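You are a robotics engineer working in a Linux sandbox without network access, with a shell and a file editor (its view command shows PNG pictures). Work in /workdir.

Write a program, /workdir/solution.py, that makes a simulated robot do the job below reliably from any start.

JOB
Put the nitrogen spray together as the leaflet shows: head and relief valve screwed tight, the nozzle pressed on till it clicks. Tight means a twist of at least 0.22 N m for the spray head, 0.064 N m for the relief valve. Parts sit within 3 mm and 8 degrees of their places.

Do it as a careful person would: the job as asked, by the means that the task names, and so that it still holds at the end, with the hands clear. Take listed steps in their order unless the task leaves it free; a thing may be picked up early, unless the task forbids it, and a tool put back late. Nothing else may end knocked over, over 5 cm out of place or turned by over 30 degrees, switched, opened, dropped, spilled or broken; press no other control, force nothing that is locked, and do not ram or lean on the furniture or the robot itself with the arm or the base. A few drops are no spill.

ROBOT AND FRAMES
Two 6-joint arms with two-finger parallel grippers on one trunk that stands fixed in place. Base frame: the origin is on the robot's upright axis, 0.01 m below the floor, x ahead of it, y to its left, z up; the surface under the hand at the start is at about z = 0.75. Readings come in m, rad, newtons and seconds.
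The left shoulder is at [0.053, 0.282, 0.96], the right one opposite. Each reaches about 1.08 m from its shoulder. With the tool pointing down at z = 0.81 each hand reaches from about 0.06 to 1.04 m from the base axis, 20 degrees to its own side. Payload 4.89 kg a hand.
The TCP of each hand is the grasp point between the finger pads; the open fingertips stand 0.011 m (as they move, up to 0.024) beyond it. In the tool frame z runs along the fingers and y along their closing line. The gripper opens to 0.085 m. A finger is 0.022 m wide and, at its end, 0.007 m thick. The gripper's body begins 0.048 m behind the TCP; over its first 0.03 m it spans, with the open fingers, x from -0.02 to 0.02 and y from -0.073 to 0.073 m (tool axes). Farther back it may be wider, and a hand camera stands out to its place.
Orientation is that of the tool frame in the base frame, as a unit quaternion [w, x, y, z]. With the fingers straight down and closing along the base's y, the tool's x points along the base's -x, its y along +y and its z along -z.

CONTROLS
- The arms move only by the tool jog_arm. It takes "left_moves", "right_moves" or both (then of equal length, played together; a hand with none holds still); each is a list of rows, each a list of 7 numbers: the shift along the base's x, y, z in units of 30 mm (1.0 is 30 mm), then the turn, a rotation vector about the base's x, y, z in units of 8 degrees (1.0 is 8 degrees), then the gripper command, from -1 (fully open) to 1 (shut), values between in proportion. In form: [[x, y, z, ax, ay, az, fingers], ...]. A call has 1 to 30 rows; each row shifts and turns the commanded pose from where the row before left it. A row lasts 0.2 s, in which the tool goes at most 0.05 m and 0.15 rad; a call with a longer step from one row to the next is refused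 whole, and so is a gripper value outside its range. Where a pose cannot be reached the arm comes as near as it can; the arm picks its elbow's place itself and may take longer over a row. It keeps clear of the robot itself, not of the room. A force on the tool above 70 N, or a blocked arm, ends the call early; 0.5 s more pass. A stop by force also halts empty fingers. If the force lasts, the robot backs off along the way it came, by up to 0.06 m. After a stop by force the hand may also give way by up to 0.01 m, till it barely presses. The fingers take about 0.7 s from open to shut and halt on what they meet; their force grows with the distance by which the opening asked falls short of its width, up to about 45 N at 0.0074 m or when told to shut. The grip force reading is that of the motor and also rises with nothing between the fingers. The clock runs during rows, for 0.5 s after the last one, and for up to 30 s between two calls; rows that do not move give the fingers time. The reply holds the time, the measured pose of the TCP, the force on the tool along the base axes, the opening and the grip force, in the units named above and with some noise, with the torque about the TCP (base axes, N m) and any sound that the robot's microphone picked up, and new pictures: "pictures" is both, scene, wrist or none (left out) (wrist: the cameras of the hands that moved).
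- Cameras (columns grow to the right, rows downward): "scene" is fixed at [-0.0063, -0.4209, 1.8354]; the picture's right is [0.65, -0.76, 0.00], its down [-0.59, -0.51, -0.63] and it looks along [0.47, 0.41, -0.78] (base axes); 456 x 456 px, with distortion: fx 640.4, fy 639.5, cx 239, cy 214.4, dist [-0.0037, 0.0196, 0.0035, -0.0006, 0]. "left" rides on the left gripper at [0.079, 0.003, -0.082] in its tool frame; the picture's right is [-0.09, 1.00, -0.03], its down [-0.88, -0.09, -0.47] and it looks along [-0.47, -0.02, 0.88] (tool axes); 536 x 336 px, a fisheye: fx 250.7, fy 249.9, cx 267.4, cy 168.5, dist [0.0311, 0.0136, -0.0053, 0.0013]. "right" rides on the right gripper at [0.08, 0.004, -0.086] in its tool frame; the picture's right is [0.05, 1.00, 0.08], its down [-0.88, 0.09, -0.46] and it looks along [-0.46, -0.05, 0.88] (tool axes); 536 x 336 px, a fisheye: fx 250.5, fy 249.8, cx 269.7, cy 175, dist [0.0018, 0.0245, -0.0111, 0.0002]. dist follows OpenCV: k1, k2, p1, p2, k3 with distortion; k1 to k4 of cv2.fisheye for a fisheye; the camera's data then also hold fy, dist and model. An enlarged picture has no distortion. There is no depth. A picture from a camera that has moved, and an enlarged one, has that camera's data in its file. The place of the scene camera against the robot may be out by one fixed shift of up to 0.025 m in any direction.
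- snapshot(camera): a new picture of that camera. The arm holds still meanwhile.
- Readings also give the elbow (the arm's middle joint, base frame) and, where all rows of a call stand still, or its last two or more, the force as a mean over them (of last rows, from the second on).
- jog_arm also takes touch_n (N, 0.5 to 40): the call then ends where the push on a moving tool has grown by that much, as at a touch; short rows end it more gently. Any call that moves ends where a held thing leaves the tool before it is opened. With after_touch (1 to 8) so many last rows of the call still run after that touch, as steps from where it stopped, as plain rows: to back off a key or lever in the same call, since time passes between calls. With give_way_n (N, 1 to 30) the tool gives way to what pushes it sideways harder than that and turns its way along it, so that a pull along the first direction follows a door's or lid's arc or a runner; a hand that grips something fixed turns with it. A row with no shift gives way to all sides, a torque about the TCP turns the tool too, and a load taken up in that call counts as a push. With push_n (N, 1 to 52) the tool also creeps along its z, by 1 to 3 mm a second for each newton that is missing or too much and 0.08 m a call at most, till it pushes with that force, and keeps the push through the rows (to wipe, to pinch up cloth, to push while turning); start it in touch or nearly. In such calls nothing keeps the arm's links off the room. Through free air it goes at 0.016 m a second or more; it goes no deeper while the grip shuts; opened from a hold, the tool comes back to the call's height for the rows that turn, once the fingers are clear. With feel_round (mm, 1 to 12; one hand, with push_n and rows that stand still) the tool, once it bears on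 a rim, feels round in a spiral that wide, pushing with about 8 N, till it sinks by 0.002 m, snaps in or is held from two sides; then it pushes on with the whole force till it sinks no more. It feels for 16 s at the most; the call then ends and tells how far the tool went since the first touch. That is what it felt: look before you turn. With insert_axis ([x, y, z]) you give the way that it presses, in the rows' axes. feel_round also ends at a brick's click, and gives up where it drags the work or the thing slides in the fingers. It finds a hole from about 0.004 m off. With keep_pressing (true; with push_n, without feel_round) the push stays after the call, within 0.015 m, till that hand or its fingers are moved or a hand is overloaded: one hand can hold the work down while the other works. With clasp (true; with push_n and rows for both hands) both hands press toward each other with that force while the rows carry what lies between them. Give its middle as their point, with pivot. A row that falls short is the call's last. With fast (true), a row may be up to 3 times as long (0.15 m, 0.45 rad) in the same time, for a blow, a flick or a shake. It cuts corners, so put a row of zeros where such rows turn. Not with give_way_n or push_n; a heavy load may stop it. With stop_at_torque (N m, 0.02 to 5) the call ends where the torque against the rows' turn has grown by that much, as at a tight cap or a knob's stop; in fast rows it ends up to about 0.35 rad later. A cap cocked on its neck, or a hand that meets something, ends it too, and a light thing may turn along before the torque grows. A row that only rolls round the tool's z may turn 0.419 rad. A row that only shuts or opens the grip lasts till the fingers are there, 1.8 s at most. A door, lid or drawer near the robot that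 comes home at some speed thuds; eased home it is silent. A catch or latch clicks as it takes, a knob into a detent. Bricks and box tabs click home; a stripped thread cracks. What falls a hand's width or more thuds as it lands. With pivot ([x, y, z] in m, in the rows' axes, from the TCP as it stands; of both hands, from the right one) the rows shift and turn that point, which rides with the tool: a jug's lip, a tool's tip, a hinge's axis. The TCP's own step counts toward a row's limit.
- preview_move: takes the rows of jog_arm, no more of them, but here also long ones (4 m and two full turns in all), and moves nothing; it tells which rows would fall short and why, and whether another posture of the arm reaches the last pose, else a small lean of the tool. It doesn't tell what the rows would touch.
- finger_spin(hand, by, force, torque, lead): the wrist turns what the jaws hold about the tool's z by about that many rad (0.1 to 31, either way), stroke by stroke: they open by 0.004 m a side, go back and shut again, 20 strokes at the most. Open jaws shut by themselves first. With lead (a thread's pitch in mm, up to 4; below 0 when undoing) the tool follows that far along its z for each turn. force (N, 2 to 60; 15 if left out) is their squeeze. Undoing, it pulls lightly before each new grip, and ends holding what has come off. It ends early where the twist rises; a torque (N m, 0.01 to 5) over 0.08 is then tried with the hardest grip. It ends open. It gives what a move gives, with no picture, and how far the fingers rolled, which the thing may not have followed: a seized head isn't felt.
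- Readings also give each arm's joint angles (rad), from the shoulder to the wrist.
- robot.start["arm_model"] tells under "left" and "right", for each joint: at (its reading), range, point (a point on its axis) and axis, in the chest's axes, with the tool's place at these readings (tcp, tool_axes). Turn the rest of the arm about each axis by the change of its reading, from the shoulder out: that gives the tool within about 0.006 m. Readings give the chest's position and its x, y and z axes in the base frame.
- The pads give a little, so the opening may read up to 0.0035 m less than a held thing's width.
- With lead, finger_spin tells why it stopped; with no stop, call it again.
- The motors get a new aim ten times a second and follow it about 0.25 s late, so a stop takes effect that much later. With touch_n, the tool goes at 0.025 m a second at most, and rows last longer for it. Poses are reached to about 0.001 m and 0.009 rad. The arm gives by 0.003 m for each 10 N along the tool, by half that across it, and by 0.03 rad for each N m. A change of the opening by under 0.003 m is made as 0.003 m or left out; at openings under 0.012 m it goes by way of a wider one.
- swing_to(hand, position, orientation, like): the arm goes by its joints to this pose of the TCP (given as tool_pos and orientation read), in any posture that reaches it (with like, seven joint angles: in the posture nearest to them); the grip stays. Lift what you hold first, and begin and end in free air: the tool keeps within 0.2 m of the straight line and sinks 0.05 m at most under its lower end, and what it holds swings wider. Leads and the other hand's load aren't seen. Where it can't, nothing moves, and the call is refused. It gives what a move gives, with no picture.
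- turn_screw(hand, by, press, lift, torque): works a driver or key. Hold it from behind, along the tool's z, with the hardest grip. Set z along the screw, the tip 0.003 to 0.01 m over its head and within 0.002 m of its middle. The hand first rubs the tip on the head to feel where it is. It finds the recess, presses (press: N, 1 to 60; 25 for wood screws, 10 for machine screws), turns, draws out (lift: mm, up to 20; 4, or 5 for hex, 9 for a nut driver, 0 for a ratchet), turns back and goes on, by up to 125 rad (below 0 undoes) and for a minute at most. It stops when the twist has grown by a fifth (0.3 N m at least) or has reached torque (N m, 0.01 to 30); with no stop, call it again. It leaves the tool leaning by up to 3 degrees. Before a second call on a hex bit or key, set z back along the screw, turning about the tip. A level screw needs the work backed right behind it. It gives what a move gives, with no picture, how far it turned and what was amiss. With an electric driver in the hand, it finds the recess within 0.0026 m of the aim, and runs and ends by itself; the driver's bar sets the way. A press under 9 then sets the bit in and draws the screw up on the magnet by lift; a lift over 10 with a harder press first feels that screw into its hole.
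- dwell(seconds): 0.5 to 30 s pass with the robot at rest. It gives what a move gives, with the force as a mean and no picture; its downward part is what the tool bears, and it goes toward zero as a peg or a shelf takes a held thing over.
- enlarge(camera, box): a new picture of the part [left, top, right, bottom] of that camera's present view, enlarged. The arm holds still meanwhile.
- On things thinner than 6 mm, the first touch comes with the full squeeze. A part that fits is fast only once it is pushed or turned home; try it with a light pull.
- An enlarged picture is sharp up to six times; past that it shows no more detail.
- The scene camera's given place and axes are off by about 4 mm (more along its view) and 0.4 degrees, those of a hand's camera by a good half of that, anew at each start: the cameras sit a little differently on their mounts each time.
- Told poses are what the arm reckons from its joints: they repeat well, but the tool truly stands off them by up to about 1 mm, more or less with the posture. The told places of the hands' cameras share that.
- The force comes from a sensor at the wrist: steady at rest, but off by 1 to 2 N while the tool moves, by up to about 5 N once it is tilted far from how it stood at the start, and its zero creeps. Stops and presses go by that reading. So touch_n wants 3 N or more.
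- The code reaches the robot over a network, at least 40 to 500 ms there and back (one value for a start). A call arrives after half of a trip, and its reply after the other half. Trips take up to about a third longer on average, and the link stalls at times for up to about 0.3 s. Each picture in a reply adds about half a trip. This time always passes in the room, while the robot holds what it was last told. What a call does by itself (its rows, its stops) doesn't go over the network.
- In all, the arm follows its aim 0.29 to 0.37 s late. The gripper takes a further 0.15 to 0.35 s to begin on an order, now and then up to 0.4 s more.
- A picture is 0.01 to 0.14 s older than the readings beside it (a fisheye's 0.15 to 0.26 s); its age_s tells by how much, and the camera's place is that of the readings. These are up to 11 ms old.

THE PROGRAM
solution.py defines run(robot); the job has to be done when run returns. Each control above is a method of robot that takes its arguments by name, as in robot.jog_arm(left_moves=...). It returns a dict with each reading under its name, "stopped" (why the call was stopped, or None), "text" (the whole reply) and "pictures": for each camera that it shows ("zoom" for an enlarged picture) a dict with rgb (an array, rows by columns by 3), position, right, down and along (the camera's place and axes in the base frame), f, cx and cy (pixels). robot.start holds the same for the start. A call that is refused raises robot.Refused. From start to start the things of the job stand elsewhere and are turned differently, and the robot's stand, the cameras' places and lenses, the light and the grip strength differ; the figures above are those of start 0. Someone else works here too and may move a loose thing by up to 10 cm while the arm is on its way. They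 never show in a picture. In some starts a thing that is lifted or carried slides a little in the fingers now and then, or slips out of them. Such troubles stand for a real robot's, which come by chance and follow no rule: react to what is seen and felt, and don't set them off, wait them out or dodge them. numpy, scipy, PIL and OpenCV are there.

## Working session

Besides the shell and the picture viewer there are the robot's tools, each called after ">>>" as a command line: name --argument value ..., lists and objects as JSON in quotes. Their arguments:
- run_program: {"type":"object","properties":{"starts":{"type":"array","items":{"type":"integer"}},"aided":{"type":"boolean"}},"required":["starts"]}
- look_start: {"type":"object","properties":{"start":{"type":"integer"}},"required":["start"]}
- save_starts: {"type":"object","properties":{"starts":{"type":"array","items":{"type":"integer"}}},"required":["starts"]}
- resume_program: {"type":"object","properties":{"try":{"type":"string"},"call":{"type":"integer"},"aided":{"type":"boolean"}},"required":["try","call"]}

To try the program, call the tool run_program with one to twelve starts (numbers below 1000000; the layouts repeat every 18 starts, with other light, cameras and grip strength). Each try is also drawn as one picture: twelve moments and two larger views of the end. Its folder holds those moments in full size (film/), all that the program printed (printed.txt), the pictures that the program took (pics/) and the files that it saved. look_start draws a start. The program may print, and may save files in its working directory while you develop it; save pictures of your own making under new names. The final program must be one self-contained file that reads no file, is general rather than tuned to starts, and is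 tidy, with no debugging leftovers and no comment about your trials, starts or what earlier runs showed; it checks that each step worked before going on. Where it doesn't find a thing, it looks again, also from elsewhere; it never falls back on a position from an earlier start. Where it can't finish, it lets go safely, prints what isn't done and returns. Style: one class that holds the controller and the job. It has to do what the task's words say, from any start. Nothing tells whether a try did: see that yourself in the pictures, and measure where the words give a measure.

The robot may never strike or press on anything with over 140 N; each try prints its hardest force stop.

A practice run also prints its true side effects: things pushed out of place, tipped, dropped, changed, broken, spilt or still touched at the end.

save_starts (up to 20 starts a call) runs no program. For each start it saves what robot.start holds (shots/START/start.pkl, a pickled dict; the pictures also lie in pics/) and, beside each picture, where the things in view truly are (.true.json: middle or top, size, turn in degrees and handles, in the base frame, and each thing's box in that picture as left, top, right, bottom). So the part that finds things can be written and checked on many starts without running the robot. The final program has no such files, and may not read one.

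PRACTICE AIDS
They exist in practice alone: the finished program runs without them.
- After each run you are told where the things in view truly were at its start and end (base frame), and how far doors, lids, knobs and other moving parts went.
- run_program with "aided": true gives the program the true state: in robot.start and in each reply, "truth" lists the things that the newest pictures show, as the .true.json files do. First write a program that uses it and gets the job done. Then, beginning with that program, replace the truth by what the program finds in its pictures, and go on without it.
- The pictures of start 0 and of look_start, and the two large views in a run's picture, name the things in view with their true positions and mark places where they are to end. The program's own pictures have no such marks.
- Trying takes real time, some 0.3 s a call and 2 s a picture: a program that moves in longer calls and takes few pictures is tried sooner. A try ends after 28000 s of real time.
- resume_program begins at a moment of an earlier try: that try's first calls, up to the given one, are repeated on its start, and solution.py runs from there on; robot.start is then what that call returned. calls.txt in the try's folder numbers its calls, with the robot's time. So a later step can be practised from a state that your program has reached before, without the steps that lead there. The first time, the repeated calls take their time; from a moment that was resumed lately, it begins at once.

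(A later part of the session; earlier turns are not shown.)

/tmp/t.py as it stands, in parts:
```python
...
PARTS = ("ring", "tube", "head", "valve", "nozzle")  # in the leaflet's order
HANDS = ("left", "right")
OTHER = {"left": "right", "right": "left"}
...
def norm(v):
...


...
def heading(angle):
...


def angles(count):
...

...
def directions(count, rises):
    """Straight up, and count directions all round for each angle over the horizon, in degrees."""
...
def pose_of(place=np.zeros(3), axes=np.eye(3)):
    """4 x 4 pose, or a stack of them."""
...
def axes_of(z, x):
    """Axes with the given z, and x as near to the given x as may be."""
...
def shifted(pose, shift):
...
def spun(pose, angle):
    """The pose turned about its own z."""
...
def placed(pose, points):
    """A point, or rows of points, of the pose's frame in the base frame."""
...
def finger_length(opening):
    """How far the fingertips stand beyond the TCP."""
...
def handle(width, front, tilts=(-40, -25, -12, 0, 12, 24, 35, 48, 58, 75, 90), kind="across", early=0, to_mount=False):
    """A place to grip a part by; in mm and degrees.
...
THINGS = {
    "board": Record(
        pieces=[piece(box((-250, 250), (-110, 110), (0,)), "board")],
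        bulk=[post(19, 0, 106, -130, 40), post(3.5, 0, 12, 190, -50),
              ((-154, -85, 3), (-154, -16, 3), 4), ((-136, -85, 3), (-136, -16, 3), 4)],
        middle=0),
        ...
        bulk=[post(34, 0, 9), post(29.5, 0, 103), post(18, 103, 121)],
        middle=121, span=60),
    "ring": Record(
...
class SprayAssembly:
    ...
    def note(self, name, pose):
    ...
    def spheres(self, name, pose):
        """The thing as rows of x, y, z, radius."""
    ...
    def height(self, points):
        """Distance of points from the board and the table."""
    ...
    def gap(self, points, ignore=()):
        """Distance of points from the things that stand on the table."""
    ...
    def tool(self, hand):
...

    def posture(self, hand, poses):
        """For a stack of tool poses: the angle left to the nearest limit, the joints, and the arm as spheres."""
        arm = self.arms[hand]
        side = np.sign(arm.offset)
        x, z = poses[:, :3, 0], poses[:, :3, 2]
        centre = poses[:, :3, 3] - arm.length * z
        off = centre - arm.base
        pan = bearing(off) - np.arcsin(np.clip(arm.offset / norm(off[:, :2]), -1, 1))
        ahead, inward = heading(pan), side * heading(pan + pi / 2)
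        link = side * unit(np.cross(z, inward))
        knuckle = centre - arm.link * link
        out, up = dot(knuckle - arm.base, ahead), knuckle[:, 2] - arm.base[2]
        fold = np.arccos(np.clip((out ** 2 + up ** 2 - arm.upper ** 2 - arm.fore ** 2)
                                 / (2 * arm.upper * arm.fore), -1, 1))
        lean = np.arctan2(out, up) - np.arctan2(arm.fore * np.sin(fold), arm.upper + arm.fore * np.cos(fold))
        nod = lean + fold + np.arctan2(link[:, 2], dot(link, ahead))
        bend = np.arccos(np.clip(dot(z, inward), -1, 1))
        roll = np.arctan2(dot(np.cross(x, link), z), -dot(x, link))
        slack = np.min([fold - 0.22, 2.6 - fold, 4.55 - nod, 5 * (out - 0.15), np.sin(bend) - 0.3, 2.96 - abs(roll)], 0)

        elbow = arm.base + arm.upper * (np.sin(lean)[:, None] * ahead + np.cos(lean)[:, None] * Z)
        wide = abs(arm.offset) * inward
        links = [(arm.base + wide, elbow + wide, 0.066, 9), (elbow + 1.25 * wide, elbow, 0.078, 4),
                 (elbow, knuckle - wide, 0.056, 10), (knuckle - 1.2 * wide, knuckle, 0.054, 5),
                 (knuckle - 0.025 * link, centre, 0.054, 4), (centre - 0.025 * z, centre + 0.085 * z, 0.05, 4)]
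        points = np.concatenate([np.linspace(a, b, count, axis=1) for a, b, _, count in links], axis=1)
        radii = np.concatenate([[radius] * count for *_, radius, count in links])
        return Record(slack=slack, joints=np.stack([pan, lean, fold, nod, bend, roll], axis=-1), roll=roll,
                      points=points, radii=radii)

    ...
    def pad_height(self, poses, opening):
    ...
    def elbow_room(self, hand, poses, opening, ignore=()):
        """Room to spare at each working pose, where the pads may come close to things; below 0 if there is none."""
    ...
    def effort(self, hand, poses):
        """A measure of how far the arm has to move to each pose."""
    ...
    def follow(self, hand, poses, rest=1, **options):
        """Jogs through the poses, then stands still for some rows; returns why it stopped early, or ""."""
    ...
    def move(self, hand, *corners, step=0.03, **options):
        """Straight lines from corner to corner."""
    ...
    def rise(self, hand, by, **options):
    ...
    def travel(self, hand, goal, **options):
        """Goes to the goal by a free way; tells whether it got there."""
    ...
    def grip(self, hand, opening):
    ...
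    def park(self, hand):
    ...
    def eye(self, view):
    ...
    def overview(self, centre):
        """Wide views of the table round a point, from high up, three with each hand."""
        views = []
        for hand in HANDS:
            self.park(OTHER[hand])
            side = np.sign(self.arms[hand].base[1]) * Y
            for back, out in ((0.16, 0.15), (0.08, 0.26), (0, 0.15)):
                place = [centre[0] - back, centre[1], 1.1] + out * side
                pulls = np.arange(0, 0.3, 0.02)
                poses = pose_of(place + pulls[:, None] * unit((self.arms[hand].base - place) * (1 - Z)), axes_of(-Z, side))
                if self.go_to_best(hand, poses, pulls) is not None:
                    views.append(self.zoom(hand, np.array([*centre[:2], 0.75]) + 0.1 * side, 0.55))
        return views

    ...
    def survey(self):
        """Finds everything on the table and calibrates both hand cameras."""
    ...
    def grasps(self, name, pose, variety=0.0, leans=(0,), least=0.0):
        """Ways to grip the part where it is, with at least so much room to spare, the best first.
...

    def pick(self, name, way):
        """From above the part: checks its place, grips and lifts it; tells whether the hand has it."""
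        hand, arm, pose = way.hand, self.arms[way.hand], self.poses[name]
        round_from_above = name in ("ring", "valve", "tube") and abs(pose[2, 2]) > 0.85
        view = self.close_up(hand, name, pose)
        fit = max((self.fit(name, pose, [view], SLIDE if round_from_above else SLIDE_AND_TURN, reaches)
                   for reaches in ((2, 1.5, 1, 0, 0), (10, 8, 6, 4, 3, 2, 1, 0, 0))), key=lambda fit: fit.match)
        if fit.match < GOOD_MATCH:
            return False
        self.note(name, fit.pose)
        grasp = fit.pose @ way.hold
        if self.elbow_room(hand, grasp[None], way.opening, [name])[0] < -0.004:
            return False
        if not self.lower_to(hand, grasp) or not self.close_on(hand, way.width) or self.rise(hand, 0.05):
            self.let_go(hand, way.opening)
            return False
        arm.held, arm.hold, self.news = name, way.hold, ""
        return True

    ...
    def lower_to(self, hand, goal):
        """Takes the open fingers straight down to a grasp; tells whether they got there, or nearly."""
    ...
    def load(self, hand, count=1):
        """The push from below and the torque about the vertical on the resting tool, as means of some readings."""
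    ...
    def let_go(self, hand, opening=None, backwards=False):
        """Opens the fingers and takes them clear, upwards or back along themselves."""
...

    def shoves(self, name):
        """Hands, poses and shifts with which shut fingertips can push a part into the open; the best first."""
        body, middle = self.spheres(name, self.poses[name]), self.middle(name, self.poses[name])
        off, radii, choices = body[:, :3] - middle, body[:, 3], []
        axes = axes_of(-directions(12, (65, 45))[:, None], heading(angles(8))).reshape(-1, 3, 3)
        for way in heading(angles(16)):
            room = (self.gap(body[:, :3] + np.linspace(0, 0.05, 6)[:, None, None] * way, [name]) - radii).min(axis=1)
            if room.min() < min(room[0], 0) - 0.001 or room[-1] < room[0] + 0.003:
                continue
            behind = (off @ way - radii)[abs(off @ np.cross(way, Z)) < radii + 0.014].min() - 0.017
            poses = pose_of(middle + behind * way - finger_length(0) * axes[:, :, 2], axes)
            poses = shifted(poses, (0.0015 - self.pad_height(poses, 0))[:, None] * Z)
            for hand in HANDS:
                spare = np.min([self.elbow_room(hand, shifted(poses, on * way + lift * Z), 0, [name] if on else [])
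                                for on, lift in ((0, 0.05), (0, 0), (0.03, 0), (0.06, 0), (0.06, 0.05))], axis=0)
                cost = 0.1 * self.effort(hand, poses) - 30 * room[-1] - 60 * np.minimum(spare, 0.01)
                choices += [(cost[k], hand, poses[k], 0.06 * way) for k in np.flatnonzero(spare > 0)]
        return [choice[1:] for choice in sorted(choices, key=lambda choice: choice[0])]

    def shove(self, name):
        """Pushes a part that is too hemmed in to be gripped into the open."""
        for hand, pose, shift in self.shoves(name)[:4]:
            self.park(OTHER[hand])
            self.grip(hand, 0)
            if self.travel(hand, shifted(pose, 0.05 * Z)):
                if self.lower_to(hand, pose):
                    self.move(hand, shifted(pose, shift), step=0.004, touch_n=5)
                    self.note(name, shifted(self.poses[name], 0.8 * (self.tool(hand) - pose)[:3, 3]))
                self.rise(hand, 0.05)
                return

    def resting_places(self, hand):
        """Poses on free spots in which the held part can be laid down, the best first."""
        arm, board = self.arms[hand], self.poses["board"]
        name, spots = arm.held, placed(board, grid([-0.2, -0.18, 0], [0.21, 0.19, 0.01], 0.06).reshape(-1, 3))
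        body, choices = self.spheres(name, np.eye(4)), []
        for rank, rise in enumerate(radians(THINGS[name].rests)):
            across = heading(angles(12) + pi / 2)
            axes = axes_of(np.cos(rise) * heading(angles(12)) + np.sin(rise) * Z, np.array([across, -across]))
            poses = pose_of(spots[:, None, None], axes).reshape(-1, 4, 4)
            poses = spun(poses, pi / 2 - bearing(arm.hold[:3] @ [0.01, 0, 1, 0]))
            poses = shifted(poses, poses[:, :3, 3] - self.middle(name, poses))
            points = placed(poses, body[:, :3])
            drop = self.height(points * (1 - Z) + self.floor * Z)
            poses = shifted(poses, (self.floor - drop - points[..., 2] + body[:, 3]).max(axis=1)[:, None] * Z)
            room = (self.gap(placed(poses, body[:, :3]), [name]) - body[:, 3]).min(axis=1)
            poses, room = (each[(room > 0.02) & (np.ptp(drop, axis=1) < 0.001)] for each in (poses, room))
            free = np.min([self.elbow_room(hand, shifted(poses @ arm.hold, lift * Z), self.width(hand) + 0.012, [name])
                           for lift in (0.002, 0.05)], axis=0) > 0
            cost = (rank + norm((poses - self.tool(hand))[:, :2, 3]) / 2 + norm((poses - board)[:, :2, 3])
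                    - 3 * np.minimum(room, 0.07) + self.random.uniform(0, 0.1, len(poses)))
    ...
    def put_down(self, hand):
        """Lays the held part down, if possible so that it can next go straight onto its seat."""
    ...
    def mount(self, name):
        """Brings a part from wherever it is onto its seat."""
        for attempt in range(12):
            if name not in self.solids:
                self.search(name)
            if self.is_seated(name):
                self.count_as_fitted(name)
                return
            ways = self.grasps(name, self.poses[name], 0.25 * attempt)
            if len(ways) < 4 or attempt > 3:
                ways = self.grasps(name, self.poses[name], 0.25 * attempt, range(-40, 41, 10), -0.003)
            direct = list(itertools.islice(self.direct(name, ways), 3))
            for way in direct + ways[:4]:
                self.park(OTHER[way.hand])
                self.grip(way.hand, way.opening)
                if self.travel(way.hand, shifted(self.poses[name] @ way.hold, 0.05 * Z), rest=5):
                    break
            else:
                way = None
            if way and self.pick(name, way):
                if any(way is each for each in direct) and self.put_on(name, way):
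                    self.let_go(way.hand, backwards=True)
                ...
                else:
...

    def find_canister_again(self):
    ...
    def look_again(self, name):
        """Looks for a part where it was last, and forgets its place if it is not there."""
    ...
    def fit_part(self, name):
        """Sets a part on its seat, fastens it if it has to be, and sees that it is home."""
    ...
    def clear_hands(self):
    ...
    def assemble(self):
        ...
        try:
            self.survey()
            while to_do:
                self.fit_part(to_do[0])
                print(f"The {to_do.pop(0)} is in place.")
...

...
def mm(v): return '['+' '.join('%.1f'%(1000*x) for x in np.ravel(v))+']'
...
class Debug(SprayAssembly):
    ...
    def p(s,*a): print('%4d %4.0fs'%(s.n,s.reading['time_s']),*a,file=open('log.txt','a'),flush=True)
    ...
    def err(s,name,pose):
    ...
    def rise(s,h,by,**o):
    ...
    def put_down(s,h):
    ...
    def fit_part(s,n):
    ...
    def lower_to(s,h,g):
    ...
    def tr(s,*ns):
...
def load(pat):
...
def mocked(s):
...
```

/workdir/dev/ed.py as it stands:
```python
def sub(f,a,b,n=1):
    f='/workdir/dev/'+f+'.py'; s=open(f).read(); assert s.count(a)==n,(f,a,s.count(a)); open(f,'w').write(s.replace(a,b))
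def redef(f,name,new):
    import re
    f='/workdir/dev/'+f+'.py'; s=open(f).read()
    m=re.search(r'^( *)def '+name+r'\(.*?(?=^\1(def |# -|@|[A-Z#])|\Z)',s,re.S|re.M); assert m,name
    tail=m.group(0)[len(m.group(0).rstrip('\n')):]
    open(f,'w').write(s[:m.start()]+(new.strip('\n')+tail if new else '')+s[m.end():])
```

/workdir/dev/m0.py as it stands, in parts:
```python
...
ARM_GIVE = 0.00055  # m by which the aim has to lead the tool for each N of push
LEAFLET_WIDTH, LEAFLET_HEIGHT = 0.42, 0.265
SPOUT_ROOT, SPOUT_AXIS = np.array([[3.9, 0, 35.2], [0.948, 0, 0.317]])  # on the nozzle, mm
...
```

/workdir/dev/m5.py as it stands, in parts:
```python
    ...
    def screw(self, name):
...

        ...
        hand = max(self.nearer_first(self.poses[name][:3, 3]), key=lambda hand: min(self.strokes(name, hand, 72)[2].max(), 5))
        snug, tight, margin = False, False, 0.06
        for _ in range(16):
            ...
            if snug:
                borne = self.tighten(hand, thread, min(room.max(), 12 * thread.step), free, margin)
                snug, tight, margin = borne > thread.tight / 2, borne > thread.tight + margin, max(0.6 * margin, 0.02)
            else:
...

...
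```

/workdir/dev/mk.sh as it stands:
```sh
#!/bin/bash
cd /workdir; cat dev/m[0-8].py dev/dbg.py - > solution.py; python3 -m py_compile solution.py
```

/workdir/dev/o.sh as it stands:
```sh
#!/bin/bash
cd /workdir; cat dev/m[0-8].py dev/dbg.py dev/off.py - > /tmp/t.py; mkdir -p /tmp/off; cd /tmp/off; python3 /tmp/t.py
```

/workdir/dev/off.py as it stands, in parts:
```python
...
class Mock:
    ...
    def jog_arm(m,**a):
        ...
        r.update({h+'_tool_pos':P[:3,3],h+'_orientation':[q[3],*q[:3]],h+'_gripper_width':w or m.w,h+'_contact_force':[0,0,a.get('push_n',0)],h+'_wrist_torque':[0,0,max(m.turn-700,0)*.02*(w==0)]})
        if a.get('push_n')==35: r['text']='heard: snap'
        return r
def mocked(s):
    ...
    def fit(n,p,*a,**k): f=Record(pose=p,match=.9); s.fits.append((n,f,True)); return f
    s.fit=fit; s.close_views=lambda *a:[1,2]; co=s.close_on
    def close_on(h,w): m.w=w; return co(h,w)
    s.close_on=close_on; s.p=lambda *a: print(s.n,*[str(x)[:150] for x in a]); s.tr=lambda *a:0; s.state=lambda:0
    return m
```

```bash
cd /workdir/dev; python3 - <<'E'
import json,glob
import numpy as np
rows=[]
for k in range(18):
    T={}
    for f in glob.glob('/workdir/shots/%d/pics/*.true.json'%k):
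        d=json.load(open(f)); d=d if isinstance(d,list) else d.get('things',d)
        for t in d: T[t['name']]=t
    g=lambda n:[round(x,2) for x in T[n]['centre'][:2]] if n in T else None
    print(k,g('nitrogen spray board'),T.get('nitrogen spray board',{}).get('yaw'),g('spray canister'),g('sealing ring'),g('spray head'))
E
cat > far.py <<'E'
import multiprocessing as mp
def job(a):
    st,x,y=a
    s,V,d=load(sorted(glob.glob('/workdir/runs/031_start%d/*pick_ring.pkl'%st))[0][14:-4]); m=mocked(s); L=[]; s.p=lambda *a:L.append(' '.join(str(x)[:60] for x in a))
    sh=np.array([x,y,0])-s.poses['canister'][:3,3]*[1,1,0]
    for h in HANDS: s.rise(h,.1); s.park(h)
    for n in list(s.poses): s.note(n,shifted(s.poses[n],sh))
    s.leaflet[:,3]+=s.leaflet[:,:3]@sh
    done=[]
    try:
        if hasattr(s,'draw_near'): s.draw_near()
        for n in PARTS: m.turn=0; s.fit_part(n); done.append(n)
    except RuntimeError as e: done.append(str(e))
    return a,done,s.n,s.poses['canister'][:2,3].round(3),sum('put down' in l for l in L)
with mp.Pool(2) as p: [print(*r) for r in p.map(job,CASES)]
E
(echo "CASES=[(17,x,0) for x in (.79,.8,.81,.82,.83,.85)]"; cat far.py) | timeout 500 ./o.sh
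```

```text
0 [0.65, 0.03] -95.0 [0.61, 0.03] [0.61, 0.17] [0.71, -0.14]
1 [0.66, 0.01] -87.0 [0.62, 0.01] [0.61, 0.15] [0.74, -0.03]
2 None None [0.74, 0.08] [0.76, -0.05] [0.63, 0.17]
3 [0.74, -0.01] 94.0 [0.78, -0.01] [0.8, -0.15] [0.72, 0.18]
4 [0.75, -0.04] 101.0 [0.78, -0.03] [0.82, -0.16] [0.67, 0.15]
5 None None None [0.79, -0.02] [0.62, 0.2]
6 [0.73, 0.01] -77.0 [0.69, 0.0] [0.65, 0.14] [0.77, 0.1]
7 [0.73, -0.05] 94.0 [0.77, -0.04] [0.78, -0.19] [0.65, 0.12]
8 None None [0.74, 0.18] [0.77, 0.04] [0.64, 0.3]
9 None None [0.7, 0.01] [0.66, 0.15] [0.77, 0.05]
10 None None [0.78, -0.04] [0.81, -0.18] [0.67, -0.04]
11 [0.7, -0.09] 83.0 [0.74, -0.1] [0.73, -0.24] [0.64, 0.05]
12 None None [0.67, 0.06] [0.69, 0.19] [0.72, -0.16]
13 [0.76, -0.06] 89.0 [0.8, -0.06] [0.8, -0.2] [0.69, -0.13]
14 None None [0.77, -0.11] [0.75, 0.03] [0.82, 0.13]
15 [0.74, 0.01] 89.0 [0.78, 0.01] [0.79, -0.13] [0.68, 0.0]
16 [0.78, -0.03] -76.0 [0.74, -0.04] [0.7, 0.09] [0.82, 0.0]
17 [0.78, -0.04] 88.0 [0.81, -0.04] [0.82, -0.19] [0.71, 0.01]multiprocessing.pool.RemoteTraceback: 
"""
Traceback (most recent call last):
  File "/tmp/t.py", line 1710, in job
    for n in PARTS: m.turn=0; s.fit_part(n); done.append(n)
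                              ~~~~~~~~~~^^^
  File "/tmp/t.py", line 1638, in fit_part
    super().fit_part(n); s.p('DONE',n); pickle.dump(s.state(),open('state_%d.pkl'%s.n,'wb'))
    ~~~~~~~~~~~~~~~~^^^
  File "/tmp/t.py", line 1527, in fit_part
    self.mount(name)
    ~~~~~~~~~~^^^^^^
  File "/tmp/t.py", line 1626, in mount
    super().mount(n); s.p('MOUNTED',n,mm((s.poses[n]-s.seat(n,'loose'))[:3,3]),'cpu %.0f'%time.process_time()); pickle.dump(s.state(),open('state_%d.pkl'%s.n,'wb'))
    ~~~~~~~~~~~~~^^^
  File "/tmp/t.py", line 1374, in mount
    self.look_again(name)
    ~~~~~~~~~~~~~~~^^^^^^
  File "/tmp/t.py", line 1385, in look_again
    found = self.inspect(name, self.focus(name, pose), pose)
  File "/tmp/t.py", line 1604, in inspect
    s.V=[]; s.fits=[]; st=s.state(); r=super().inspect(name,near,expected)
                                       ~~~~~~~~~~~~~~~^^^^^^^^^^^^^^^^^^^^
  File "/tmp/t.py", line 1008, in inspect
    best.match = self.belief(name, views, best)
                 ~~~~~~~~~~~^^^^^^^^^^^^^^^^^^^
  File "/tmp/t.py", line 776, in belief
    seen = np.mean([self.sees(view, points, [name]) for view in views])
                    ~~~~~~~~~^^^^^^^^^^^^^^^^^^^^^^
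  File "/tmp/t.py", line 621, in sees
    pixels, eye = self.project(view, points), self.eye(view)[:3, 3]
                  ~~~~~~~~~~~~^^^^^^^^^^^^^^
  File "/tmp/t.py", line 612, in project
    eye = self.eye(view)
  File "/tmp/t.py", line 609, in eye
    return view.camera @ self.arms[view.hand].correction
           ^^^^^^^^^^^
AttributeError: 'int' object has no attribute 'camera'
"""

The above exception was the direct cause of the following exception:

Traceback (most recent call last):
  File "/tmp/t.py", line 1713, in <module>
    with mp.Pool(2) as p: [print(*r) for r in p.map(job,CASES)]
                                              ~~~~~^^^^^^^^^^^
AttributeError: 'int' object has no attribute 'camera'
```

```bash
cd /workdir/dev; sed -i 's/s.fit=fit; s.close_views/s.fit=fit; s.belief=lambda *a:.9; s.close_views/' off.py; (echo "CASES=[(17,x,0) for x in (.79,.8,.81,.82,.83,.85)]"; cat far.py) | timeout 500 ./o.sh 2>&1 | tail -8
```

```text
(17, 0.79, 0) ['ring', 'tube', 'head', 'valve', 'the nozzle could not be set on its seat'] 215 [ 0.79 -0.  ] 2
(17, 0.8, 0) ['ring', 'tube', 'head', 'valve', 'the nozzle could not be set on its seat'] 216 [ 0.8 -0. ] 2
(17, 0.81, 0) ['ring', 'tube', 'head', 'valve', 'the nozzle could not be set on its seat'] 216 [ 0.81 -0.  ] 2
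(17, 0.82, 0) ['ring', 'tube', 'head', 'valve', 'the nozzle could not be set on its seat'] 215 [ 0.82 -0.  ] 2
(17, 0.83, 0) ['ring', 'tube', 'head', 'valve', 'the nozzle could not be set on its seat'] 215 [ 0.83 -0.  ] 2
(17, 0.85, 0) ['ring', 'tube', 'there is no room to turn the head'] 48 [0.85 0.  ] 0
```

```bash
cd /workdir/dev; (echo "CASES=[(17,x,0) for x in (.79,)]"; sed 's/^    return a,done/    print("\\n".join(L[-22:]))\n    return a,done/' far.py) | timeout 500 ./o.sh 2>&1 | tail -24 | cut -c1-170; grep -n "nozzle" ../runs/031_start17/log.txt | cut -c1-150
```

```text
  run left False 325 of 325 z 191.5 [0.0 0.0 0.0] F [0, 0, 8] T [0, 0, 0.0] w 0.01734044411856428
  run left False 325 of 325 z 190.6 [0.0 0.0 0.0] F [0, 0, 8] T [0, 0, 0.0] w 0.01734044411856428
  run left True 54 of 325 z 189.7 [0.0 0.0 0.0] F [0, 0, 8] T [0, 0, 0.08333333333331439] w 0.01734044411856428
  tighten 0.163 zero 0.000 8 12 16 20 6deg F [0, 0, 11] [0.0 0.0 0.0]
 True m 0.90 alt 0.00 at [0.773 0.002 0.897] ax [0. 0. 1.] err [-142.2 -50.6 161.5
HOME valve True [0.0 0.0 1.3] -89.8
DONE valve
 True left tilt -12 cam -1.0 open 30 m 0.90 moved [0.0 0.0 0.0] w 0.012138310882994996 0.0
  no touch nozzle [-107.0 49.2 -157.8]
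put down nozzle [0.7002 0.0469 0.7442]
 True m 0.90 alt 0.00 at [0.7   0.047 0.744] ax [-0.87 -0.5   0.  ] err [-93.4 1.8
 True m 0.90 alt 0.00 at [0.7   0.047 0.744] ax [-0.87 -0.5   0.  ] err [-93.4 1.8
 True m 0.90 alt 0.00 at [0.7   0.047 0.744] ax [-0.87 -0.5   0.  ] err [-93.4 1.8
 True m 0.90 alt 0.00 at [0.7   0.047 0.744] ax [-0.87 -0.5   0.  ] err [-93.4 1.8
 True m 0.90 alt 0.00 at [0.7   0.047 0.744] ax [-0.87 -0.5   0.  ] err [-93.4 1.8
 True m 0.90 alt 0.00 at [0.7   0.047 0.744] ax [-0.87 -0.5   0.  ] err [-93.4 1.8
 True m 0.90 alt 0.00 at [0.7   0.047 0.744] ax [-0.87 -0.5   0.  ] err [-93.4 1.8
 True m 0.90 alt 0.00 at [0.7   0.047 0.744] ax [-0.87 -0.5   0.  ] err [-93.4 1.8
 True m 0.90 alt 0.00 at [0.7   0.047 0.744] ax [-0.87 -0.5   0.  ] err [-93.4 1.8
 True m 0.90 alt 0.00 at [0.7   0.047 0.744] ax [-0.87 -0.5   0.  ] err [-93.4 1.8
 True m 0.90 alt 0.00 at [0.7   0.047 0.744] ax [-0.87 -0.5   0.  ] err [-93.4 1.8
 True m 0.90 alt 0.00 at [0.7   0.047 0.744] ax [-0.87 -0.5   0.  ] err [-93.4 1.8
(17, 0.79, 0) ['ring', 'tube', 'head', 'valve', 'the nozzle could not be set on its seat'] 215 [ 0.79 -0.  ] 2
5:  58  154s 03_inspect_nozzle True m 0.78 alt 0.00 at [0.754 0.018 0.751] ax [ 0.89 -0.45 -0.  ] err [-0.2 -0.1 0.1] tilt 90
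72: 399  903s 38_pick_nozzle True left tilt -12 cam -1.0 open 30 m 0.83 moved [0.2 0.3 0.0] w 0.0124 36.9
73: 401  910s   touch nozzle [-109.9 16.8 -149.9]
74: 403  914s put down nozzle [ 0.7114 -0.0094  0.7514]
75: 410  933s 39_inspect_nozzle True m 0.69 alt 0.00 at [ 0.712 -0.009  0.75 ] ax [0.5  0.86 0.01] err [-0.3 0.0 -1.0] tilt 90
77: 421  959s 40_pick_nozzle False left tilt 35 cam -0.8 open 30 m 0.80 moved [-0.0 0.1 0.0] w 0.03 0.1
78: 428  981s 41_inspect_nozzle True m 0.62 alt 0.00 at [ 0.71  -0.008  0.751] ax [ 0.53  0.85 -0.01] err [0.3 -0.2 -1.1] tilt 90
79: 436 1001s 42_pick_nozzle True left tilt 35 cam -0.8 open 30 m 0.76 moved [0.1 0.1 0.0] w 0.0124 36.8
80: 441 1014s 43_aim_nozzle None can [0.64, 0.76, 0.74] [-0.2 0.4] part [0.74] [0.6 0.3 -0.0] 4.0deg
81: 450 1028s   no touch nozzle [-0.6 0.5 -0.7]
82: 460 1047s 44_inspect_nozzle True m 0.85 alt 0.00 at [ 0.821 -0.026  0.901] ax [-0.02  0.03  1.  ] err [0.4 0.6 -0.3] tilt 2
83: 460 1047s MOUNTED nozzle [-0.5 0.4 -0.7] cpu 20
88: 479 1083s 46_inspect_nozzle True m 0.78 alt 0.00 at [ 0.821 -0.026  0.895] ax [0.01 0.01 1.  ] err [0.1 -0.2 -0.4] tilt 1
89: 479 1083s HOME nozzle True [-0.0 0.2 -0.4] -0.3
90: 479 1083s   TRUE canister [0.818, -0.043, 0.803] yaw 88.0 tilt 0 [0.745, 0.861]| head [0.813, -0.041, 0.877] yaw 78.0 tilt 0 [0.851, 0.904]| nozzl
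91: 479 1083s DONE nozzle
```

```bash
cd /workdir/dev; python3 - <<'E'
from ed import *
sub('m1','''    def posture(self, hand, poses):''','''    def overreach(self, points):
        """By how much points lie too far off for either hand to get there with its fingers straight down."""
        return np.min([np.hypot(np.sqrt(abs(norm(off[..., :2]) ** 2 - arm.offset ** 2)) - arm.link, off[..., 2])
                       - 0.99 * (arm.upper + arm.fore)
                       for arm in self.arms.values() for off in [points + arm.length * Z - arm.base]], axis=0)

    def posture(self, hand, poses):''')
redef('m4','shoves','''
    def shoves(self, name):
        """Hands, poses and shifts with which shut fingertips can push a part to a better place; the best first."""
        body, middle = self.spheres(name, self.poses[name]), self.middle(name, self.poses[name])
        off, radii, choices = body[:, :3] - middle, body[:, 3], []
        axes = axes_of(-directions(12, (65, 45))[:, None], heading(angles(8))).reshape(-1, 3, 3)
        for way in heading(angles(16)):
            path = np.linspace(middle, middle + 0.05 * way, 6)
            room = (self.gap(path[:, None] + off, [name]) - radii).min(axis=1)
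            merit = np.minimum(room, 0.05) - 2 * np.maximum(self.overreach(path + 0.08 * Z) + 0.03, 0)
            if room.min() < min(room[0], 0) - 0.001:
                continue
            behind = (off @ way - radii)[abs(off @ np.cross(way, Z)) < radii + 0.014].min() - 0.017
            poses = pose_of(middle + behind * way - finger_length(0) * axes[:, :, 2], axes)
            poses = shifted(poses, (0.0015 - self.pad_height(poses, 0))[:, None] * Z)
            for hand in HANDS:
                spare = np.min([self.elbow_room(hand, shifted(poses, on * way + lift * Z), 0, [name] if on else [])
                                for on, lift in ((0, 0.05), (0, 0), (0.03, 0), (0.06, 0), (0.06, 0.05))], axis=0)
                cost = 0.1 * self.effort(hand, poses) - 30 * merit[-1] - 60 * np.minimum(spare, 0.01)
                choices += [(cost[k], hand, poses[k], 0.06 * way) for k in np.flatnonzero(spare > 0)]
        return [choice[1:] for choice in sorted(choices, key=lambda choice: choice[0])]
''')
redef('m4','shove','''
    def shove(self, name):
        """Pushes a part out of a place where it cannot be gripped."""
        for hand, pose, shift in self.shoves(name)[:4]:
            if self.hover(hand, pose, 0):
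                if self.lower_to(hand, pose):
                    self.move(hand, shifted(pose, shift), step=0.004, touch_n=5)
                    self.note(name, shifted(self.poses[name], 0.8 * (self.tool(hand) - pose)[:3, 3]))
                self.rise(hand, 0.05)
                return

    def draw_canister_near(self):
        """Moves the canister a little, if it stands too far off to be worked on from above."""
        shifts = np.vstack([far * heading(angles(16)) for far in np.arange(0, 0.11, 0.02)])
        for attempt in range(3):
            pose = self.poses["canister"]
            excess = self.overreach(pose[:3, 3] + shifts + 0.25 * Z)
            if excess[0] < -0.005:
                return
            room = self.gap(pose[:3, 3] + np.multiply.outer([0.5, 1], shifts), ["canister"]).min(axis=0)
            shift = shifts[np.argmin(np.maximum(excess, -0.02) - 2 * np.minimum(room, 0.045) + 0.1 * norm(shifts))]
            for way in self.grasps("canister", pose, attempt)[:4]:
                grasp = pose @ way.hold
                if self.hover(way.hand, grasp, way.opening):
                    if self.lower_to(way.hand, grasp) and self.close_on(way.hand, way.width):
                        self.move(way.hand, *shifted(grasp, [0.004 * Z, 0.004 * Z + shift, shift]), touch_n=15)
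                        self.note("canister", shifted(pose, (self.tool(way.hand) - grasp)[:3, 3] * (1 - Z)))
                    self.let_go(way.hand, way.opening)
                    break
            self.find_canister_again()
''')
sub('m4','''    def pick(self, name, way):''','''    def hover(self, hand, pose, opening, height=0.05):
        """Brings the hand, so far open, to rest over a pose; tells whether it got there."""
        self.park(OTHER[hand])
        self.grip(hand, opening)
        return self.travel(hand, shifted(pose, height * Z), rest=5)

    def pick(self, name, way):''')
sub('m4','''            for way in direct + ways[:4]:
                self.park(OTHER[way.hand])
                self.grip(way.hand, way.opening)
                if self.travel(way.hand, shifted(self.poses[name] @ way.hold, 0.05 * Z), rest=5):
                    break
            else:
                way = None
            if way and self.pick(name, way):
''','''            way = next((way for way in direct + ways[:4]
                        if self.hover(way.hand, self.poses[name] @ way.hold, way.opening)), None)
            if way is None:
                self.shove(name)
            elif self.pick(name, way):
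''')
sub('m5','''            self.park(OTHER[hand])
            self.grip(hand, opening)
            there = self.travel(hand, shifted(pose, 0.04 * Z), rest=5)
''','''            there = self.hover(hand, pose, opening, 0.04)
''')
sub('m5','''            self.survey()
''','''            self.survey()
            self.draw_canister_near()
''')
sub('m0','''        middle=121, span=60),''','''        middle=121, span=60, handles=[handle(36, 107)]),''')
E
python3 - <<'E'
s=open('/workdir/dev/off.py').read()
s=s.replace("    s.close_on=close_on;","    pd=s.put_down\n    def put_down(h): n=s.arms[h].held; pd(h); s.note(n,shifted(s.poses[n],.006*Z))\n    s.put_down=put_down; s.close_on=close_on;")
open('/workdir/dev/off.py','w').write(s)
E
(echo "CASES=[(17,x,0) for x in (.81,.83,.85)]+[(10,.85,0),(13,.85,0.02),(15,.87,0)]"; cat far.py) | timeout 500 ./o.sh 2>&1 | tail -8;  ./o.sh < cramp.py
```

```text
[(('head', 'NO SHOVE'), 1), (('head', 'ok'), 45), (('head', 'shove ok'), 1), (('head', 'shove then none'), 1), (('nozzle', 'NO SHOVE'), 3), (('nozzle', 'ok'), 42), (('nozzle', 'shove ok'), 3), (('ring', 'NO SHOVE'), 1), (('ring', 'ok'), 43), (('ring', 'shove ok'), 1), (('ring', 'shove then none'), 3), (('tube', 'ok'), 48), (('valve', 'NO SHOVE'), 2), (('valve', 'ok'), 41), (('valve', 'shove ok'), 5)]
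nozzle 1 NO SHOVE 13 ('[-34.0 -15.8]', '[1.2 -42.3]', '[-27.3 -34.7]', ['canister', 'tube'], 89)
ring 23 shove then none 17 ('[-7.4 -120.9]', '[1.1 -39.4]', '[81.2 -11.1]', ['canister'], 88)
head 28 shove then none 7 ('[14.0 -197.4]', '[-0.4 -40.9]', '[155.1 25.3]', ['valve'], 94)
nozzle 10 NO SHOVE 8 ('[-55.7 1.8]', '[-3.6 -45.0]', '[-37.7 -59.1]', ['canister', 'tube'], 99)
valve 17 NO SHOVE 5 ('[-64.8 -177.3]', '[-2.2 -41.8]', '[140.1 -51.5]', ['nozzle'], 95)
ring 22 shove then none 7 ('[44.0 -181.8]', '[0.5 -40.5]', '[137.9 53.3]', ['valve'], 94)
head 25 NO SHOVE 17 ('[78.6 -196.7]', '[0.9 -39.7]', '[159.5 72.6]', ['valve'], 88)
valve 8 NO SHOVE 15 ('[-86.3 37.0]', '[-1.4 -41.0]', '[-78.8 -84.1]', ['board'], 89)
ring 2 shove then none 5 ('[-36.2 -180.8]', '[0.2 -37.7]', '[145.6 -24.8]', ['nozzle'], 95)
ring 5 NO SHOVE 14 ('[-80.7 1.6]', '[1.1 -36.2]', '[24.8 86.7]', ['board', 'canister', 'valve'], -81)
nozzle 3 NO SHOVE 5 ('[-107.6 17.0]', '[1.8 -43.0]', '[-51.0 -113.9]', ['board'], 95)
```

```bash
cd /workdir/dev; python3 - <<'E'
from ed import *
sub('m4',"directions(12, (65, 45))[:, None], heading(angles(8))).reshape(-1, 3, 3)\n        for way","directions(12, (70, 52, 35))[:, None], heading(angles(8))).reshape(-1, 3, 3)\n        for way")
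sub('m4',"            if room.min() < min(room[0], 0) - 0.001:\n","            if room.min() < min(room[0], 0) - 0.001 or (self.height(path[-1] + off) - radii).min() < -0.004:\n")
E
./o.sh < cramp.py | cut -c1-400; (echo "CASES=[(17,x,0) for x in (.85,)]"; sed 's/^with mp.Pool.*/print(job(CASES[0]))/' far.py) | timeout 200 ./o.sh 2>&1 | tail -8
```

```text
[(('head', 'NO SHOVE'), 2), (('head', 'ok'), 45), (('head', 'shove ok'), 1), (('nozzle', 'NO SHOVE'), 2), (('nozzle', 'ok'), 42), (('nozzle', 'shove ok'), 4), (('ring', 'NO SHOVE'), 1), (('ring', 'ok'), 43), (('ring', 'shove ok'), 1), (('ring', 'shove then none'), 3), (('tube', 'ok'), 48), (('valve', 'NO SHOVE'), 2), (('valve', 'ok'), 41), (('valve', 'shove ok'), 5)]
nozzle 1 NO SHOVE 13 ('[-34.0 -15.8]', '[1.2 -42.3]', '[-27.3 -34.7]', ['canister', 'tube'], 89)
valve 8 NO SHOVE 8 ('[-124.3 75.2]', '[-5.0 -42.1]', '[-96.1 -136.8]', ['board'], 99)
ring 23 shove then none 17 ('[-7.4 -120.9]', '[1.1 -39.4]', '[81.2 -11.1]', ['canister'], 88)
head 28 NO SHOVE 7 ('[14.0 -197.4]', '[-0.4 -40.9]', '[155.1 25.3]', ['valve'], 94)
valve 17 NO SHOVE 5 ('[-64.8 -177.3]', '[-2.2 -41.8]', '[140.1 -51.5]', ['nozzle'], 95)
ring 22 shove then none 7 ('[44.0 -181.8]', '[0.5 -40.5]', '[137.9 53.3]', ['valve'], 94)
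head 25 NO SHOVE 17 ('[78.6 -196.7]', '[0.9 -39.7]', '[159.5 72.6]', ['valve'], 88)
ring 2 shove then none 5 ('[-36.2 -180.8]', '[0.2 -37.7]', '[145.6 -24.8]', ['nozzle'], 95)
ring 5 NO SHOVE 14 ('[-80.7 1.6]', '[1.1 -36.2]', '[24.8 86.7]', ['board', 'canister', 'valve'], -81)
nozzle 3 NO SHOVE 5 ('[-107.6 17.0]', '[1.8 -43.0]', '[-51.0 -113.9]', ['board'], 95)
((17, 0.85, 0), ['ring', 'tube', 'there is no room to turn the head'], 48, array([0.85, 0.  ]), 0)
```

```bash
cd /workdir/dev; sed -i 's/draw_near/draw_canister_near/g' far.py; cat > map.py <<'E'
import multiprocessing as mp
def job(a):
    st,name,x=a; rng=np.random.default_rng(1)
    s,V,d=load(sorted(glob.glob('/workdir/runs/031_start%d/*pick_%s.pkl'%(st,name)))[0][14:-4]); body=s.spheres(name,np.eye(4)); row=''
    for y in np.arange(.3,-.31,-.04):
        ok=n=0
        for a in angles(5)+rng.uniform(0,1):
            rise=radians(THINGS[name].rests[0])
            P=pose_of([x,y,.75],axes_of(np.cos(rise)*heading(a)+np.sin(rise)*Z,heading(a+pi/2)*rng.choice([1,-1]))); P=shifted(P,P[:3,3]-s.middle(name,P))
            pts=placed(P,body[:,:3]); P=shifted(P,(s.floor-s.height(pts*(1-Z)+s.floor*Z)-pts[:,2]+body[:,3]).max()*Z)
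            if (s.gap(placed(P,body[:,:3]),[name])-body[:,3]).min()<0: continue
            n+=1; ok+=bool(len(s.grasps(name,P)) or len(s.grasps(name,P,0,*WIDE)))
        row+=' #' if n==0 else ' .' if ok==n else ' %d'%(n-ok)
    return '%.2f'%x+row
for st,name in CASES:
    with mp.Pool(2) as p: print(st,name); print('\n'.join(p.map(job,[(st,name,x) for x in np.arange(1.04,.5,-.04)])))
E
(echo "CASES=[(17,'valve'),(17,'ring')]; WIDE=range(-40,41,10),-.003"; cat map.py) | timeout 550 ./o.sh
```

```text
17 valve
1.04 1 2 3 3 4 5 5 5 5 5 5 5 5 5 5 5
1.00 . . 1 1 2 3 5 5 5 5 5 5 5 3 3 3
0.96 . . . . . 1 1 3 5 5 3 1 1 1 . .
0.92 . . . . . . . 2 3 2 1 . . . . .
0.88 . . . . . . . . 3 3 . . . . . .
0.84 . . . . # . . 1 # # 1 . # . . .
0.80 . . . . . . . # # # 2 . # . . .
0.76 . . . . . . . # . . . 2 3 . . .
0.72 . . . . . . . . . . . 4 # . . .
0.68 . . . . . . . . . . . . . . . .
0.64 . . . . . . . . . . . . . . . .
0.60 . . . . # # # # # # # # # # # #
0.56 . . . 1 # # # # # # # # # # # #
0.52 . . . 1 # # # # # # # # # # # #
17 ring
1.04 5 5 5 5 5 5 5 5 5 5 5 5 5 5 5 5
1.00 5 5 5 5 5 5 5 5 5 5 5 5 5 5 5 5
0.96 . . 5 5 5 5 5 5 5 5 5 5 5 5 5 5
0.92 . . . . . 5 5 # 5 5 5 5 . . . .
0.88 . . . . . . . . 5 2 . . . . . .
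0.84 . . . . . . . . # # . . # # . .
0.80 . . . . . . . . # # . . 1 # . .
0.76 . . . . . . . . . # . # # . . .
0.72 . . . . . . . # # . . # # . . .
0.68 . . . . . . . # # . . # . . . .
0.64 . . . . # . . . . . . . . . . .
0.60 . . . . # # # # # # # # # # # #
0.56 . . . 5 # # # # # # # # # # # #
0.52 . . . 1 # # # # # # # # # # # #
```

```bash
cd /workdir/dev; time ((echo "CASES=[(17,.85,0),(10,.85,0),(13,.85,0.02),(15,.87,0)]"; sed 's/p.map(job/p.imap(job/; s/print(\*r)/print(*r,flush=True)/' far.py) | timeout 400 ./o.sh 2>&1 | tail -8)
```

```text
(17, 0.85, 0) ['ring', 'tube', 'head', 'valve', 'the nozzle did not go home'] 279 [ 0.795 -0.023] 2
(10, 0.85, 0) ['ring', 'tube', 'head', 'valve', 'the nozzle could not be set on its seat'] 198 [0.808 0.042] 1
(13, 0.85, 0.02) ['ring', 'tube', 'head', 'valve', 'the nozzle did not go home'] 289 [0.813 0.035] 2
(15, 0.87, 0) ['ring', 'tube', 'head', 'valve', 'the nozzle did not go home'] 292 [0.813 0.057] 4
real	0m28.389s
user	0m51.504s
sys	0m0.672s
```

```bash
cd /workdir/dev; sed -i "s/if a.get('push_n')==35: r\['text'\]='heard: snap'/if a.get('push_n')==35: r['text']='heard: snap'; r[h+'_tool_pos']=P[:3,3]-.0062*Z/" off.py; sed -i 's/p.map(job/p.imap(job/; s/print(\*r)/print(*r,flush=True)/' far.py; time ((echo "CASES=[(10,.85,0)]"; sed 's/^    return a,done/    print("\\n".join(L[-4:]))\n    return a,done/' far.py) | timeout 400 ./o.sh 2>&1 | tail -8 | cut -c1-150);  time ((echo "CASES=[(17,.81,0),(17,.83,0),(13,.85,0.02),(15,.87,0)]"; cat far.py) | timeout 200 ./o.sh 2>&1 | tail -8)
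```

```text
(10, 0.85, 0) ['ring', 'tube', 'head', 'valve', 'the nozzle could not be set on its seat'] 198 [0.808 0.042] 1
 True m 0.90 alt 0.00 at [0.956 0.033 0.754] ax [ 0.06  1.   -0.02] err [67.3 38.8
 True m 0.90 alt 0.00 at [0.956 0.033 0.754] ax [ 0.06  1.   -0.02] err [67.3 38.8
 True m 0.90 alt 0.00 at [0.956 0.033 0.754] ax [ 0.06  1.   -0.02] err [67.3 38.8
 True m 0.90 alt 0.00 at [0.956 0.033 0.754] ax [ 0.06  1.   -0.02] err [67.3 38.8
(17, 0.81, 0) ['ring', 'tube', 'head', 'valve', 'there is no room to press the nozzle on'] 231 [ 0.81 -0.  ] 2
(17, 0.83, 0) ['ring', 'tube', 'head', 'valve', 'nozzle'] 253 [0.79 0.  ] 2
(13, 0.85, 0.02) ['ring', 'tube', 'head', 'valve', 'nozzle'] 259 [0.813 0.035] 2
(15, 0.87, 0) ['ring', 'tube', 'head', 'valve', 'nozzle'] 262 [0.813 0.057] 4
real	0m25.322s
user	0m24.855s
sys	0m0.284s

real	0m21.432s
user	0m32.335s
sys	0m0.831s
```

```bash
cd /workdir/dev; python3 - <<'E'
s=open('map.py').read()
s=s.replace("n+=1; ok+=bool(len(s.grasps(name,P)) or len(s.grasps(name,P,0,*WIDE)))","""n+=1; G=lambda P:bool(len(s.grasps(name,P)) or len(s.grasps(name,P,0,*WIDE)))
            for k in range(SHOVES+1):
                if G(P): ok+=1; break
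                s.note(name,P); S=s.shoves(name) if k<SHOVES else []
                if not S: break
                P=shifted(P,.8*S[0][2])""").replace("np.arange(1.04,.5,-.04)","np.arange(1.0,.7,-.03)").replace("np.arange(.3,-.31,-.04)","np.arange(.21,-.22,-.03)")
open('map.py','w').write(s)
E
for k in 0 2; do (echo "CASES=[(10,'nozzle'),(17,'valve')]; SHOVES=$k; WIDE=range(-40,41,10),-.003"; cat map.py) | timeout 280 ./o.sh > /tmp/m$k; done; paste /tmp/m0 /tmp/m2
```

```text
10 nozzle	
1.00 1 1 2 2 5 5 5 5 5 5 5 5 5 5 5	
0.97 . 1 1 2 2 3 5 5 5 5 5 5 3 2 2	
0.94 . . . 1 1 3 4 5 5 4 2 1 1 1 .	
0.91 . . . . . 1 2 3 3 2 . . . . .	
0.88 . . . . . . . 1 1 . . . . . .	
0.85 . . . . . 1 1 2 1 1 . . . . .	
0.82 . . . . . . . 1 # 1 . . . # .	
0.79 . . . . . . . # # # 1 . . # .	
0.76 . . . . . . . . # # . . . . .	
0.73 . . . . . . . . . . . . 1 # 1	
0.70 . . . . . . . . . . . . 2 # .	
17 valve	
1.00 1 1 2 2 5 5 5 5 5 5 5 5 5 5 4	
0.97 . . 1 1 1 1 4 5 5 5 5 3 2 2 2	
0.94 . . . . . 1 2 2 4 3 3 1 1 . .	
0.91 . . . . . . 1 2 4 4 . . . . .	
0.88 . . . . . . . 2 3 3 . . . . .	
0.85 . . . . . . . 2 # # 1 . . # .	
0.82 . . . . . . . 2 # # 3 . . # .	
0.79 . . . . . . . # # # 2 . . # .	
0.76 . . . . . . # # . . . 1 4 3 .	
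0.73 . . . . . . . . . . . . # # 1	
0.70 . . . . . . . . . . . . 2 2 .	
```

```bash
cd /workdir/dev; sed -i 's/python3 \/tmp\/t.py/OMP_NUM_THREADS=1 OPENBLAS_NUM_THREADS=1 python3 \/tmp\/t.py/' o.sh; pkill -f /tmp/t.py; time (for k in 0; do (echo "CASES=[(10,'nozzle'),(17,'valve')]; SHOVES=$k; WIDE=range(-40,41,10),-.003"; sed "s/\*pick_%s.pkl'%(st,name)/*pick_ring.pkl'%st/" map.py) | timeout 280 ./o.sh > /tmp/m1; done);  time ((echo "CASES=[(10,'nozzle'),(17,'valve')]; SHOVES=1; WIDE=range(-40,41,10),-.003"; cat map.py) | timeout 480 ./o.sh > /tmp/m2); paste /tmp/m0 /tmp/m1 /tmp/m2
```

```text
Still running in the background as job /tmp/bash_jobs.1000/02f558514660 (pid 7154).
real	1m52.449s
user	3m38.820s
sys	0m0.151s
```

```bash
pkill -f /tmp/t.py; paste /tmp/m0 /tmp/m1 /tmp/m2; uptime; cd /workdir/dev; ./o.sh <<'E'
import cProfile,pstats
s,V,d=load(sorted(glob.glob('/workdir/runs/031_start17/*pick_valve.pkl'))[0][14:-4]); n='valve'; P=s.poses[n]
for f in (lambda:s.grasps(n,P),lambda:s.grasps(n,P,0,range(-40,41,10),-.003),lambda:s.shoves(n)):
    t=time.time(); r=f(); print(len(r),time.time()-t)
E
```

```text
10 nozzle	10 nozzle	10 nozzle
1.00 1 1 2 2 5 5 5 5 5 5 5 5 5 5 5	1.00 1 1 2 2 5 5 5 5 5 5 5 5 5 5 5	1.00 . . . 2 5 5 5 5 5 5 5 5 5 5 5
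0.97 . 1 1 2 2 3 5 5 5 5 5 5 3 2 2	0.97 . 1 1 2 2 3 5 5 5 5 5 5 3 2 2	0.97 . . . . 2 3 5 5 5 5 5 5 3 1 1
0.94 . . . 1 1 3 4 5 5 4 2 1 1 1 .	0.94 . . . 1 1 3 4 5 5 4 2 1 1 1 .	0.94 . . . . . . 3 5 5 4 2 1 . . .
0.91 . . . . . 1 2 3 3 2 . . . . .	0.91 . . . . . 1 . 1 2 2 . . . . .	0.91 . . . . . . . 3 3 1 . . . . .
0.88 . . . . . . . 1 1 . . . . . .	0.88 . . . . . . . . 1 . . . . . .	0.88 . . . . . . . . . . . . . . .
0.85 . . . . . 1 1 2 1 1 . . . . .	0.85 . . . . . . 1 1 . . . . . . .	0.85 . . . . . . . . . . . . . . .
0.82 . . . . . . . 1 # 1 . . . # .	0.82 . # . . . . . . # 1 . . # # #	0.82 . . . . . . . . # . . . . # .
0.79 . . . . . . . # # # 1 . . # .	0.79 . . . . . . . . # # 1 . 1 # .	0.79 . . . . . . . # # # . . . # .
0.76 . . . . . . . . # # . . . . .	0.76 . . . . . . . . # # . . . . .	0.76 . . . . . . . . # # . . . . .
0.73 . . . . . . . . . . . . 1 # 1	0.73 . . . . . . . . . # # 1 1 # 1	0.73 . . . . . . . . . . . . 1 # .
0.70 . . . . . . . . . . . . 2 # .	0.70 . . . . . . . . . # # 2 1 # .	0.70 . . . . . . . . . . . . 1 # .
17 valve	17 valve	
1.00 1 1 2 2 5 5 5 5 5 5 5 5 5 5 4	1.00 1 1 2 2 5 5 5 5 5 5 5 5 5 5 4	
0.97 . . 1 1 1 1 4 5 5 5 5 3 2 2 2	0.97 . . 1 1 1 1 4 5 5 5 5 3 2 2 2	
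0.94 . . . . . 1 2 2 4 3 3 1 1 . .	0.94 . . . . . 1 2 2 4 2 2 1 1 . .	
0.91 . . . . . . 1 2 4 4 . . . . .	0.91 . . . . . . . 1 4 3 . . . . .	
0.88 . . . . . . . 2 3 3 . . . . .	0.88 . . . . . . . 1 3 1 . . . . .	
0.85 . . . . . . . 2 # # 1 . . # .	0.85 . . . . . . . 2 # # 1 . . # 2	
0.82 . . . . . . . 2 # # 3 . . # .	0.82 . . . . . . . 2 # # 3 . 2 # #	
0.79 . . . . . . . # # # 2 . . # .	0.79 . . . . . . . # # # 2 . . # .	
0.76 . . . . . . # # . . . 1 4 3 .	0.76 . . . . . . # # . . . . 4 3 .	
0.73 . . . . . . . . . . . . # # 1	0.73 . . . . . . # # 2 . . . # # 1	
0.70 . . . . . . . . . . . . 2 2 .	0.70 . . . . . . # # # . . . 2 2 .	
 23:37:27 up  8:12,  0 users,  load average: 0.34, 1.28, 1.42
4 0.10483312606811523
24 0.17205476760864258
270 1.920936107635498
```

```bash
cd /workdir/dev; python3 - <<'E'
from ed import *
redef('m5','tighten','''
    def tighten(self, hand, thread, angle, free, wanted):
        """Turns the gripped part in small steps till it bears the torque wanted; gives the most that it surely bore."""
        self.follow(hand, [], rest=5, push_n=thread.final_push)
        torques, borne = [0, 0], 0
        for _ in range(int(angle / thread.step)):
            self.follow(hand, [spun(self.tool(hand), thread.step)], rest=0, push_n=thread.final_push)
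            torques.append(self.load(hand).torque - free.torque)
            borne = max(borne, torques[-1] - TORQUE_NOISE, np.mean(torques[-3:]) - TORQUE_NOISE / 2)
            if borne > wanted:
                break
        return borne
''')
sub('m5',"snug, tight, margin = False, False, 0.06","snug, tight, wanted = False, False, 1.6 * thread.tight")
sub('m5',"12 * thread.step), free, margin)","12 * thread.step), free, wanted)")
sub('m5',"snug, tight, margin = borne > thread.tight / 2, borne > thread.tight + margin, max(0.6 * margin, 0.02)","snug, tight, wanted = borne > thread.tight / 3, borne > wanted, (wanted + 1.1 * thread.tight) / 2")
sub('m0',"LEAFLET_WIDTH, LEAF","TORQUE_NOISE = 0.04  # N m by which a single reading may be too high\nLEAFLET_WIDTH, LEAF")
E
cat > t3.py <<'E'

def run(robot):
    s=Debug(robot)
    try:
        s.survey(); c=s.poses['canister'][:3,3]; real=s.overreach; add=.01-real(c+.25*Z)
        s.tr('canister'); s.overreach=lambda p:real(p)+add; s.draw_canister_near(); s.overreach=real
        s.p('DRAWN',mm(s.poses['canister'][:3,3]-c),s.err('canister',s.poses['canister']))
        for n in ('valve','nozzle','ring','head'):
            p=s.middle(n,s.poses[n]); s.shove(n); q=s.middle(n,s.poses[n]); s.look_again(n); s.p('SHOVED',n,mm(q-p),mm(s.middle(n,s.poses[n])-p),n in s.solids)
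        s.clear_hands()
    except Exception: s.p(traceback.format_exc(limit=-2)); print(traceback.format_exc(limit=-2))
E
./mk.sh < t3.py
```

```text
(no output)
```

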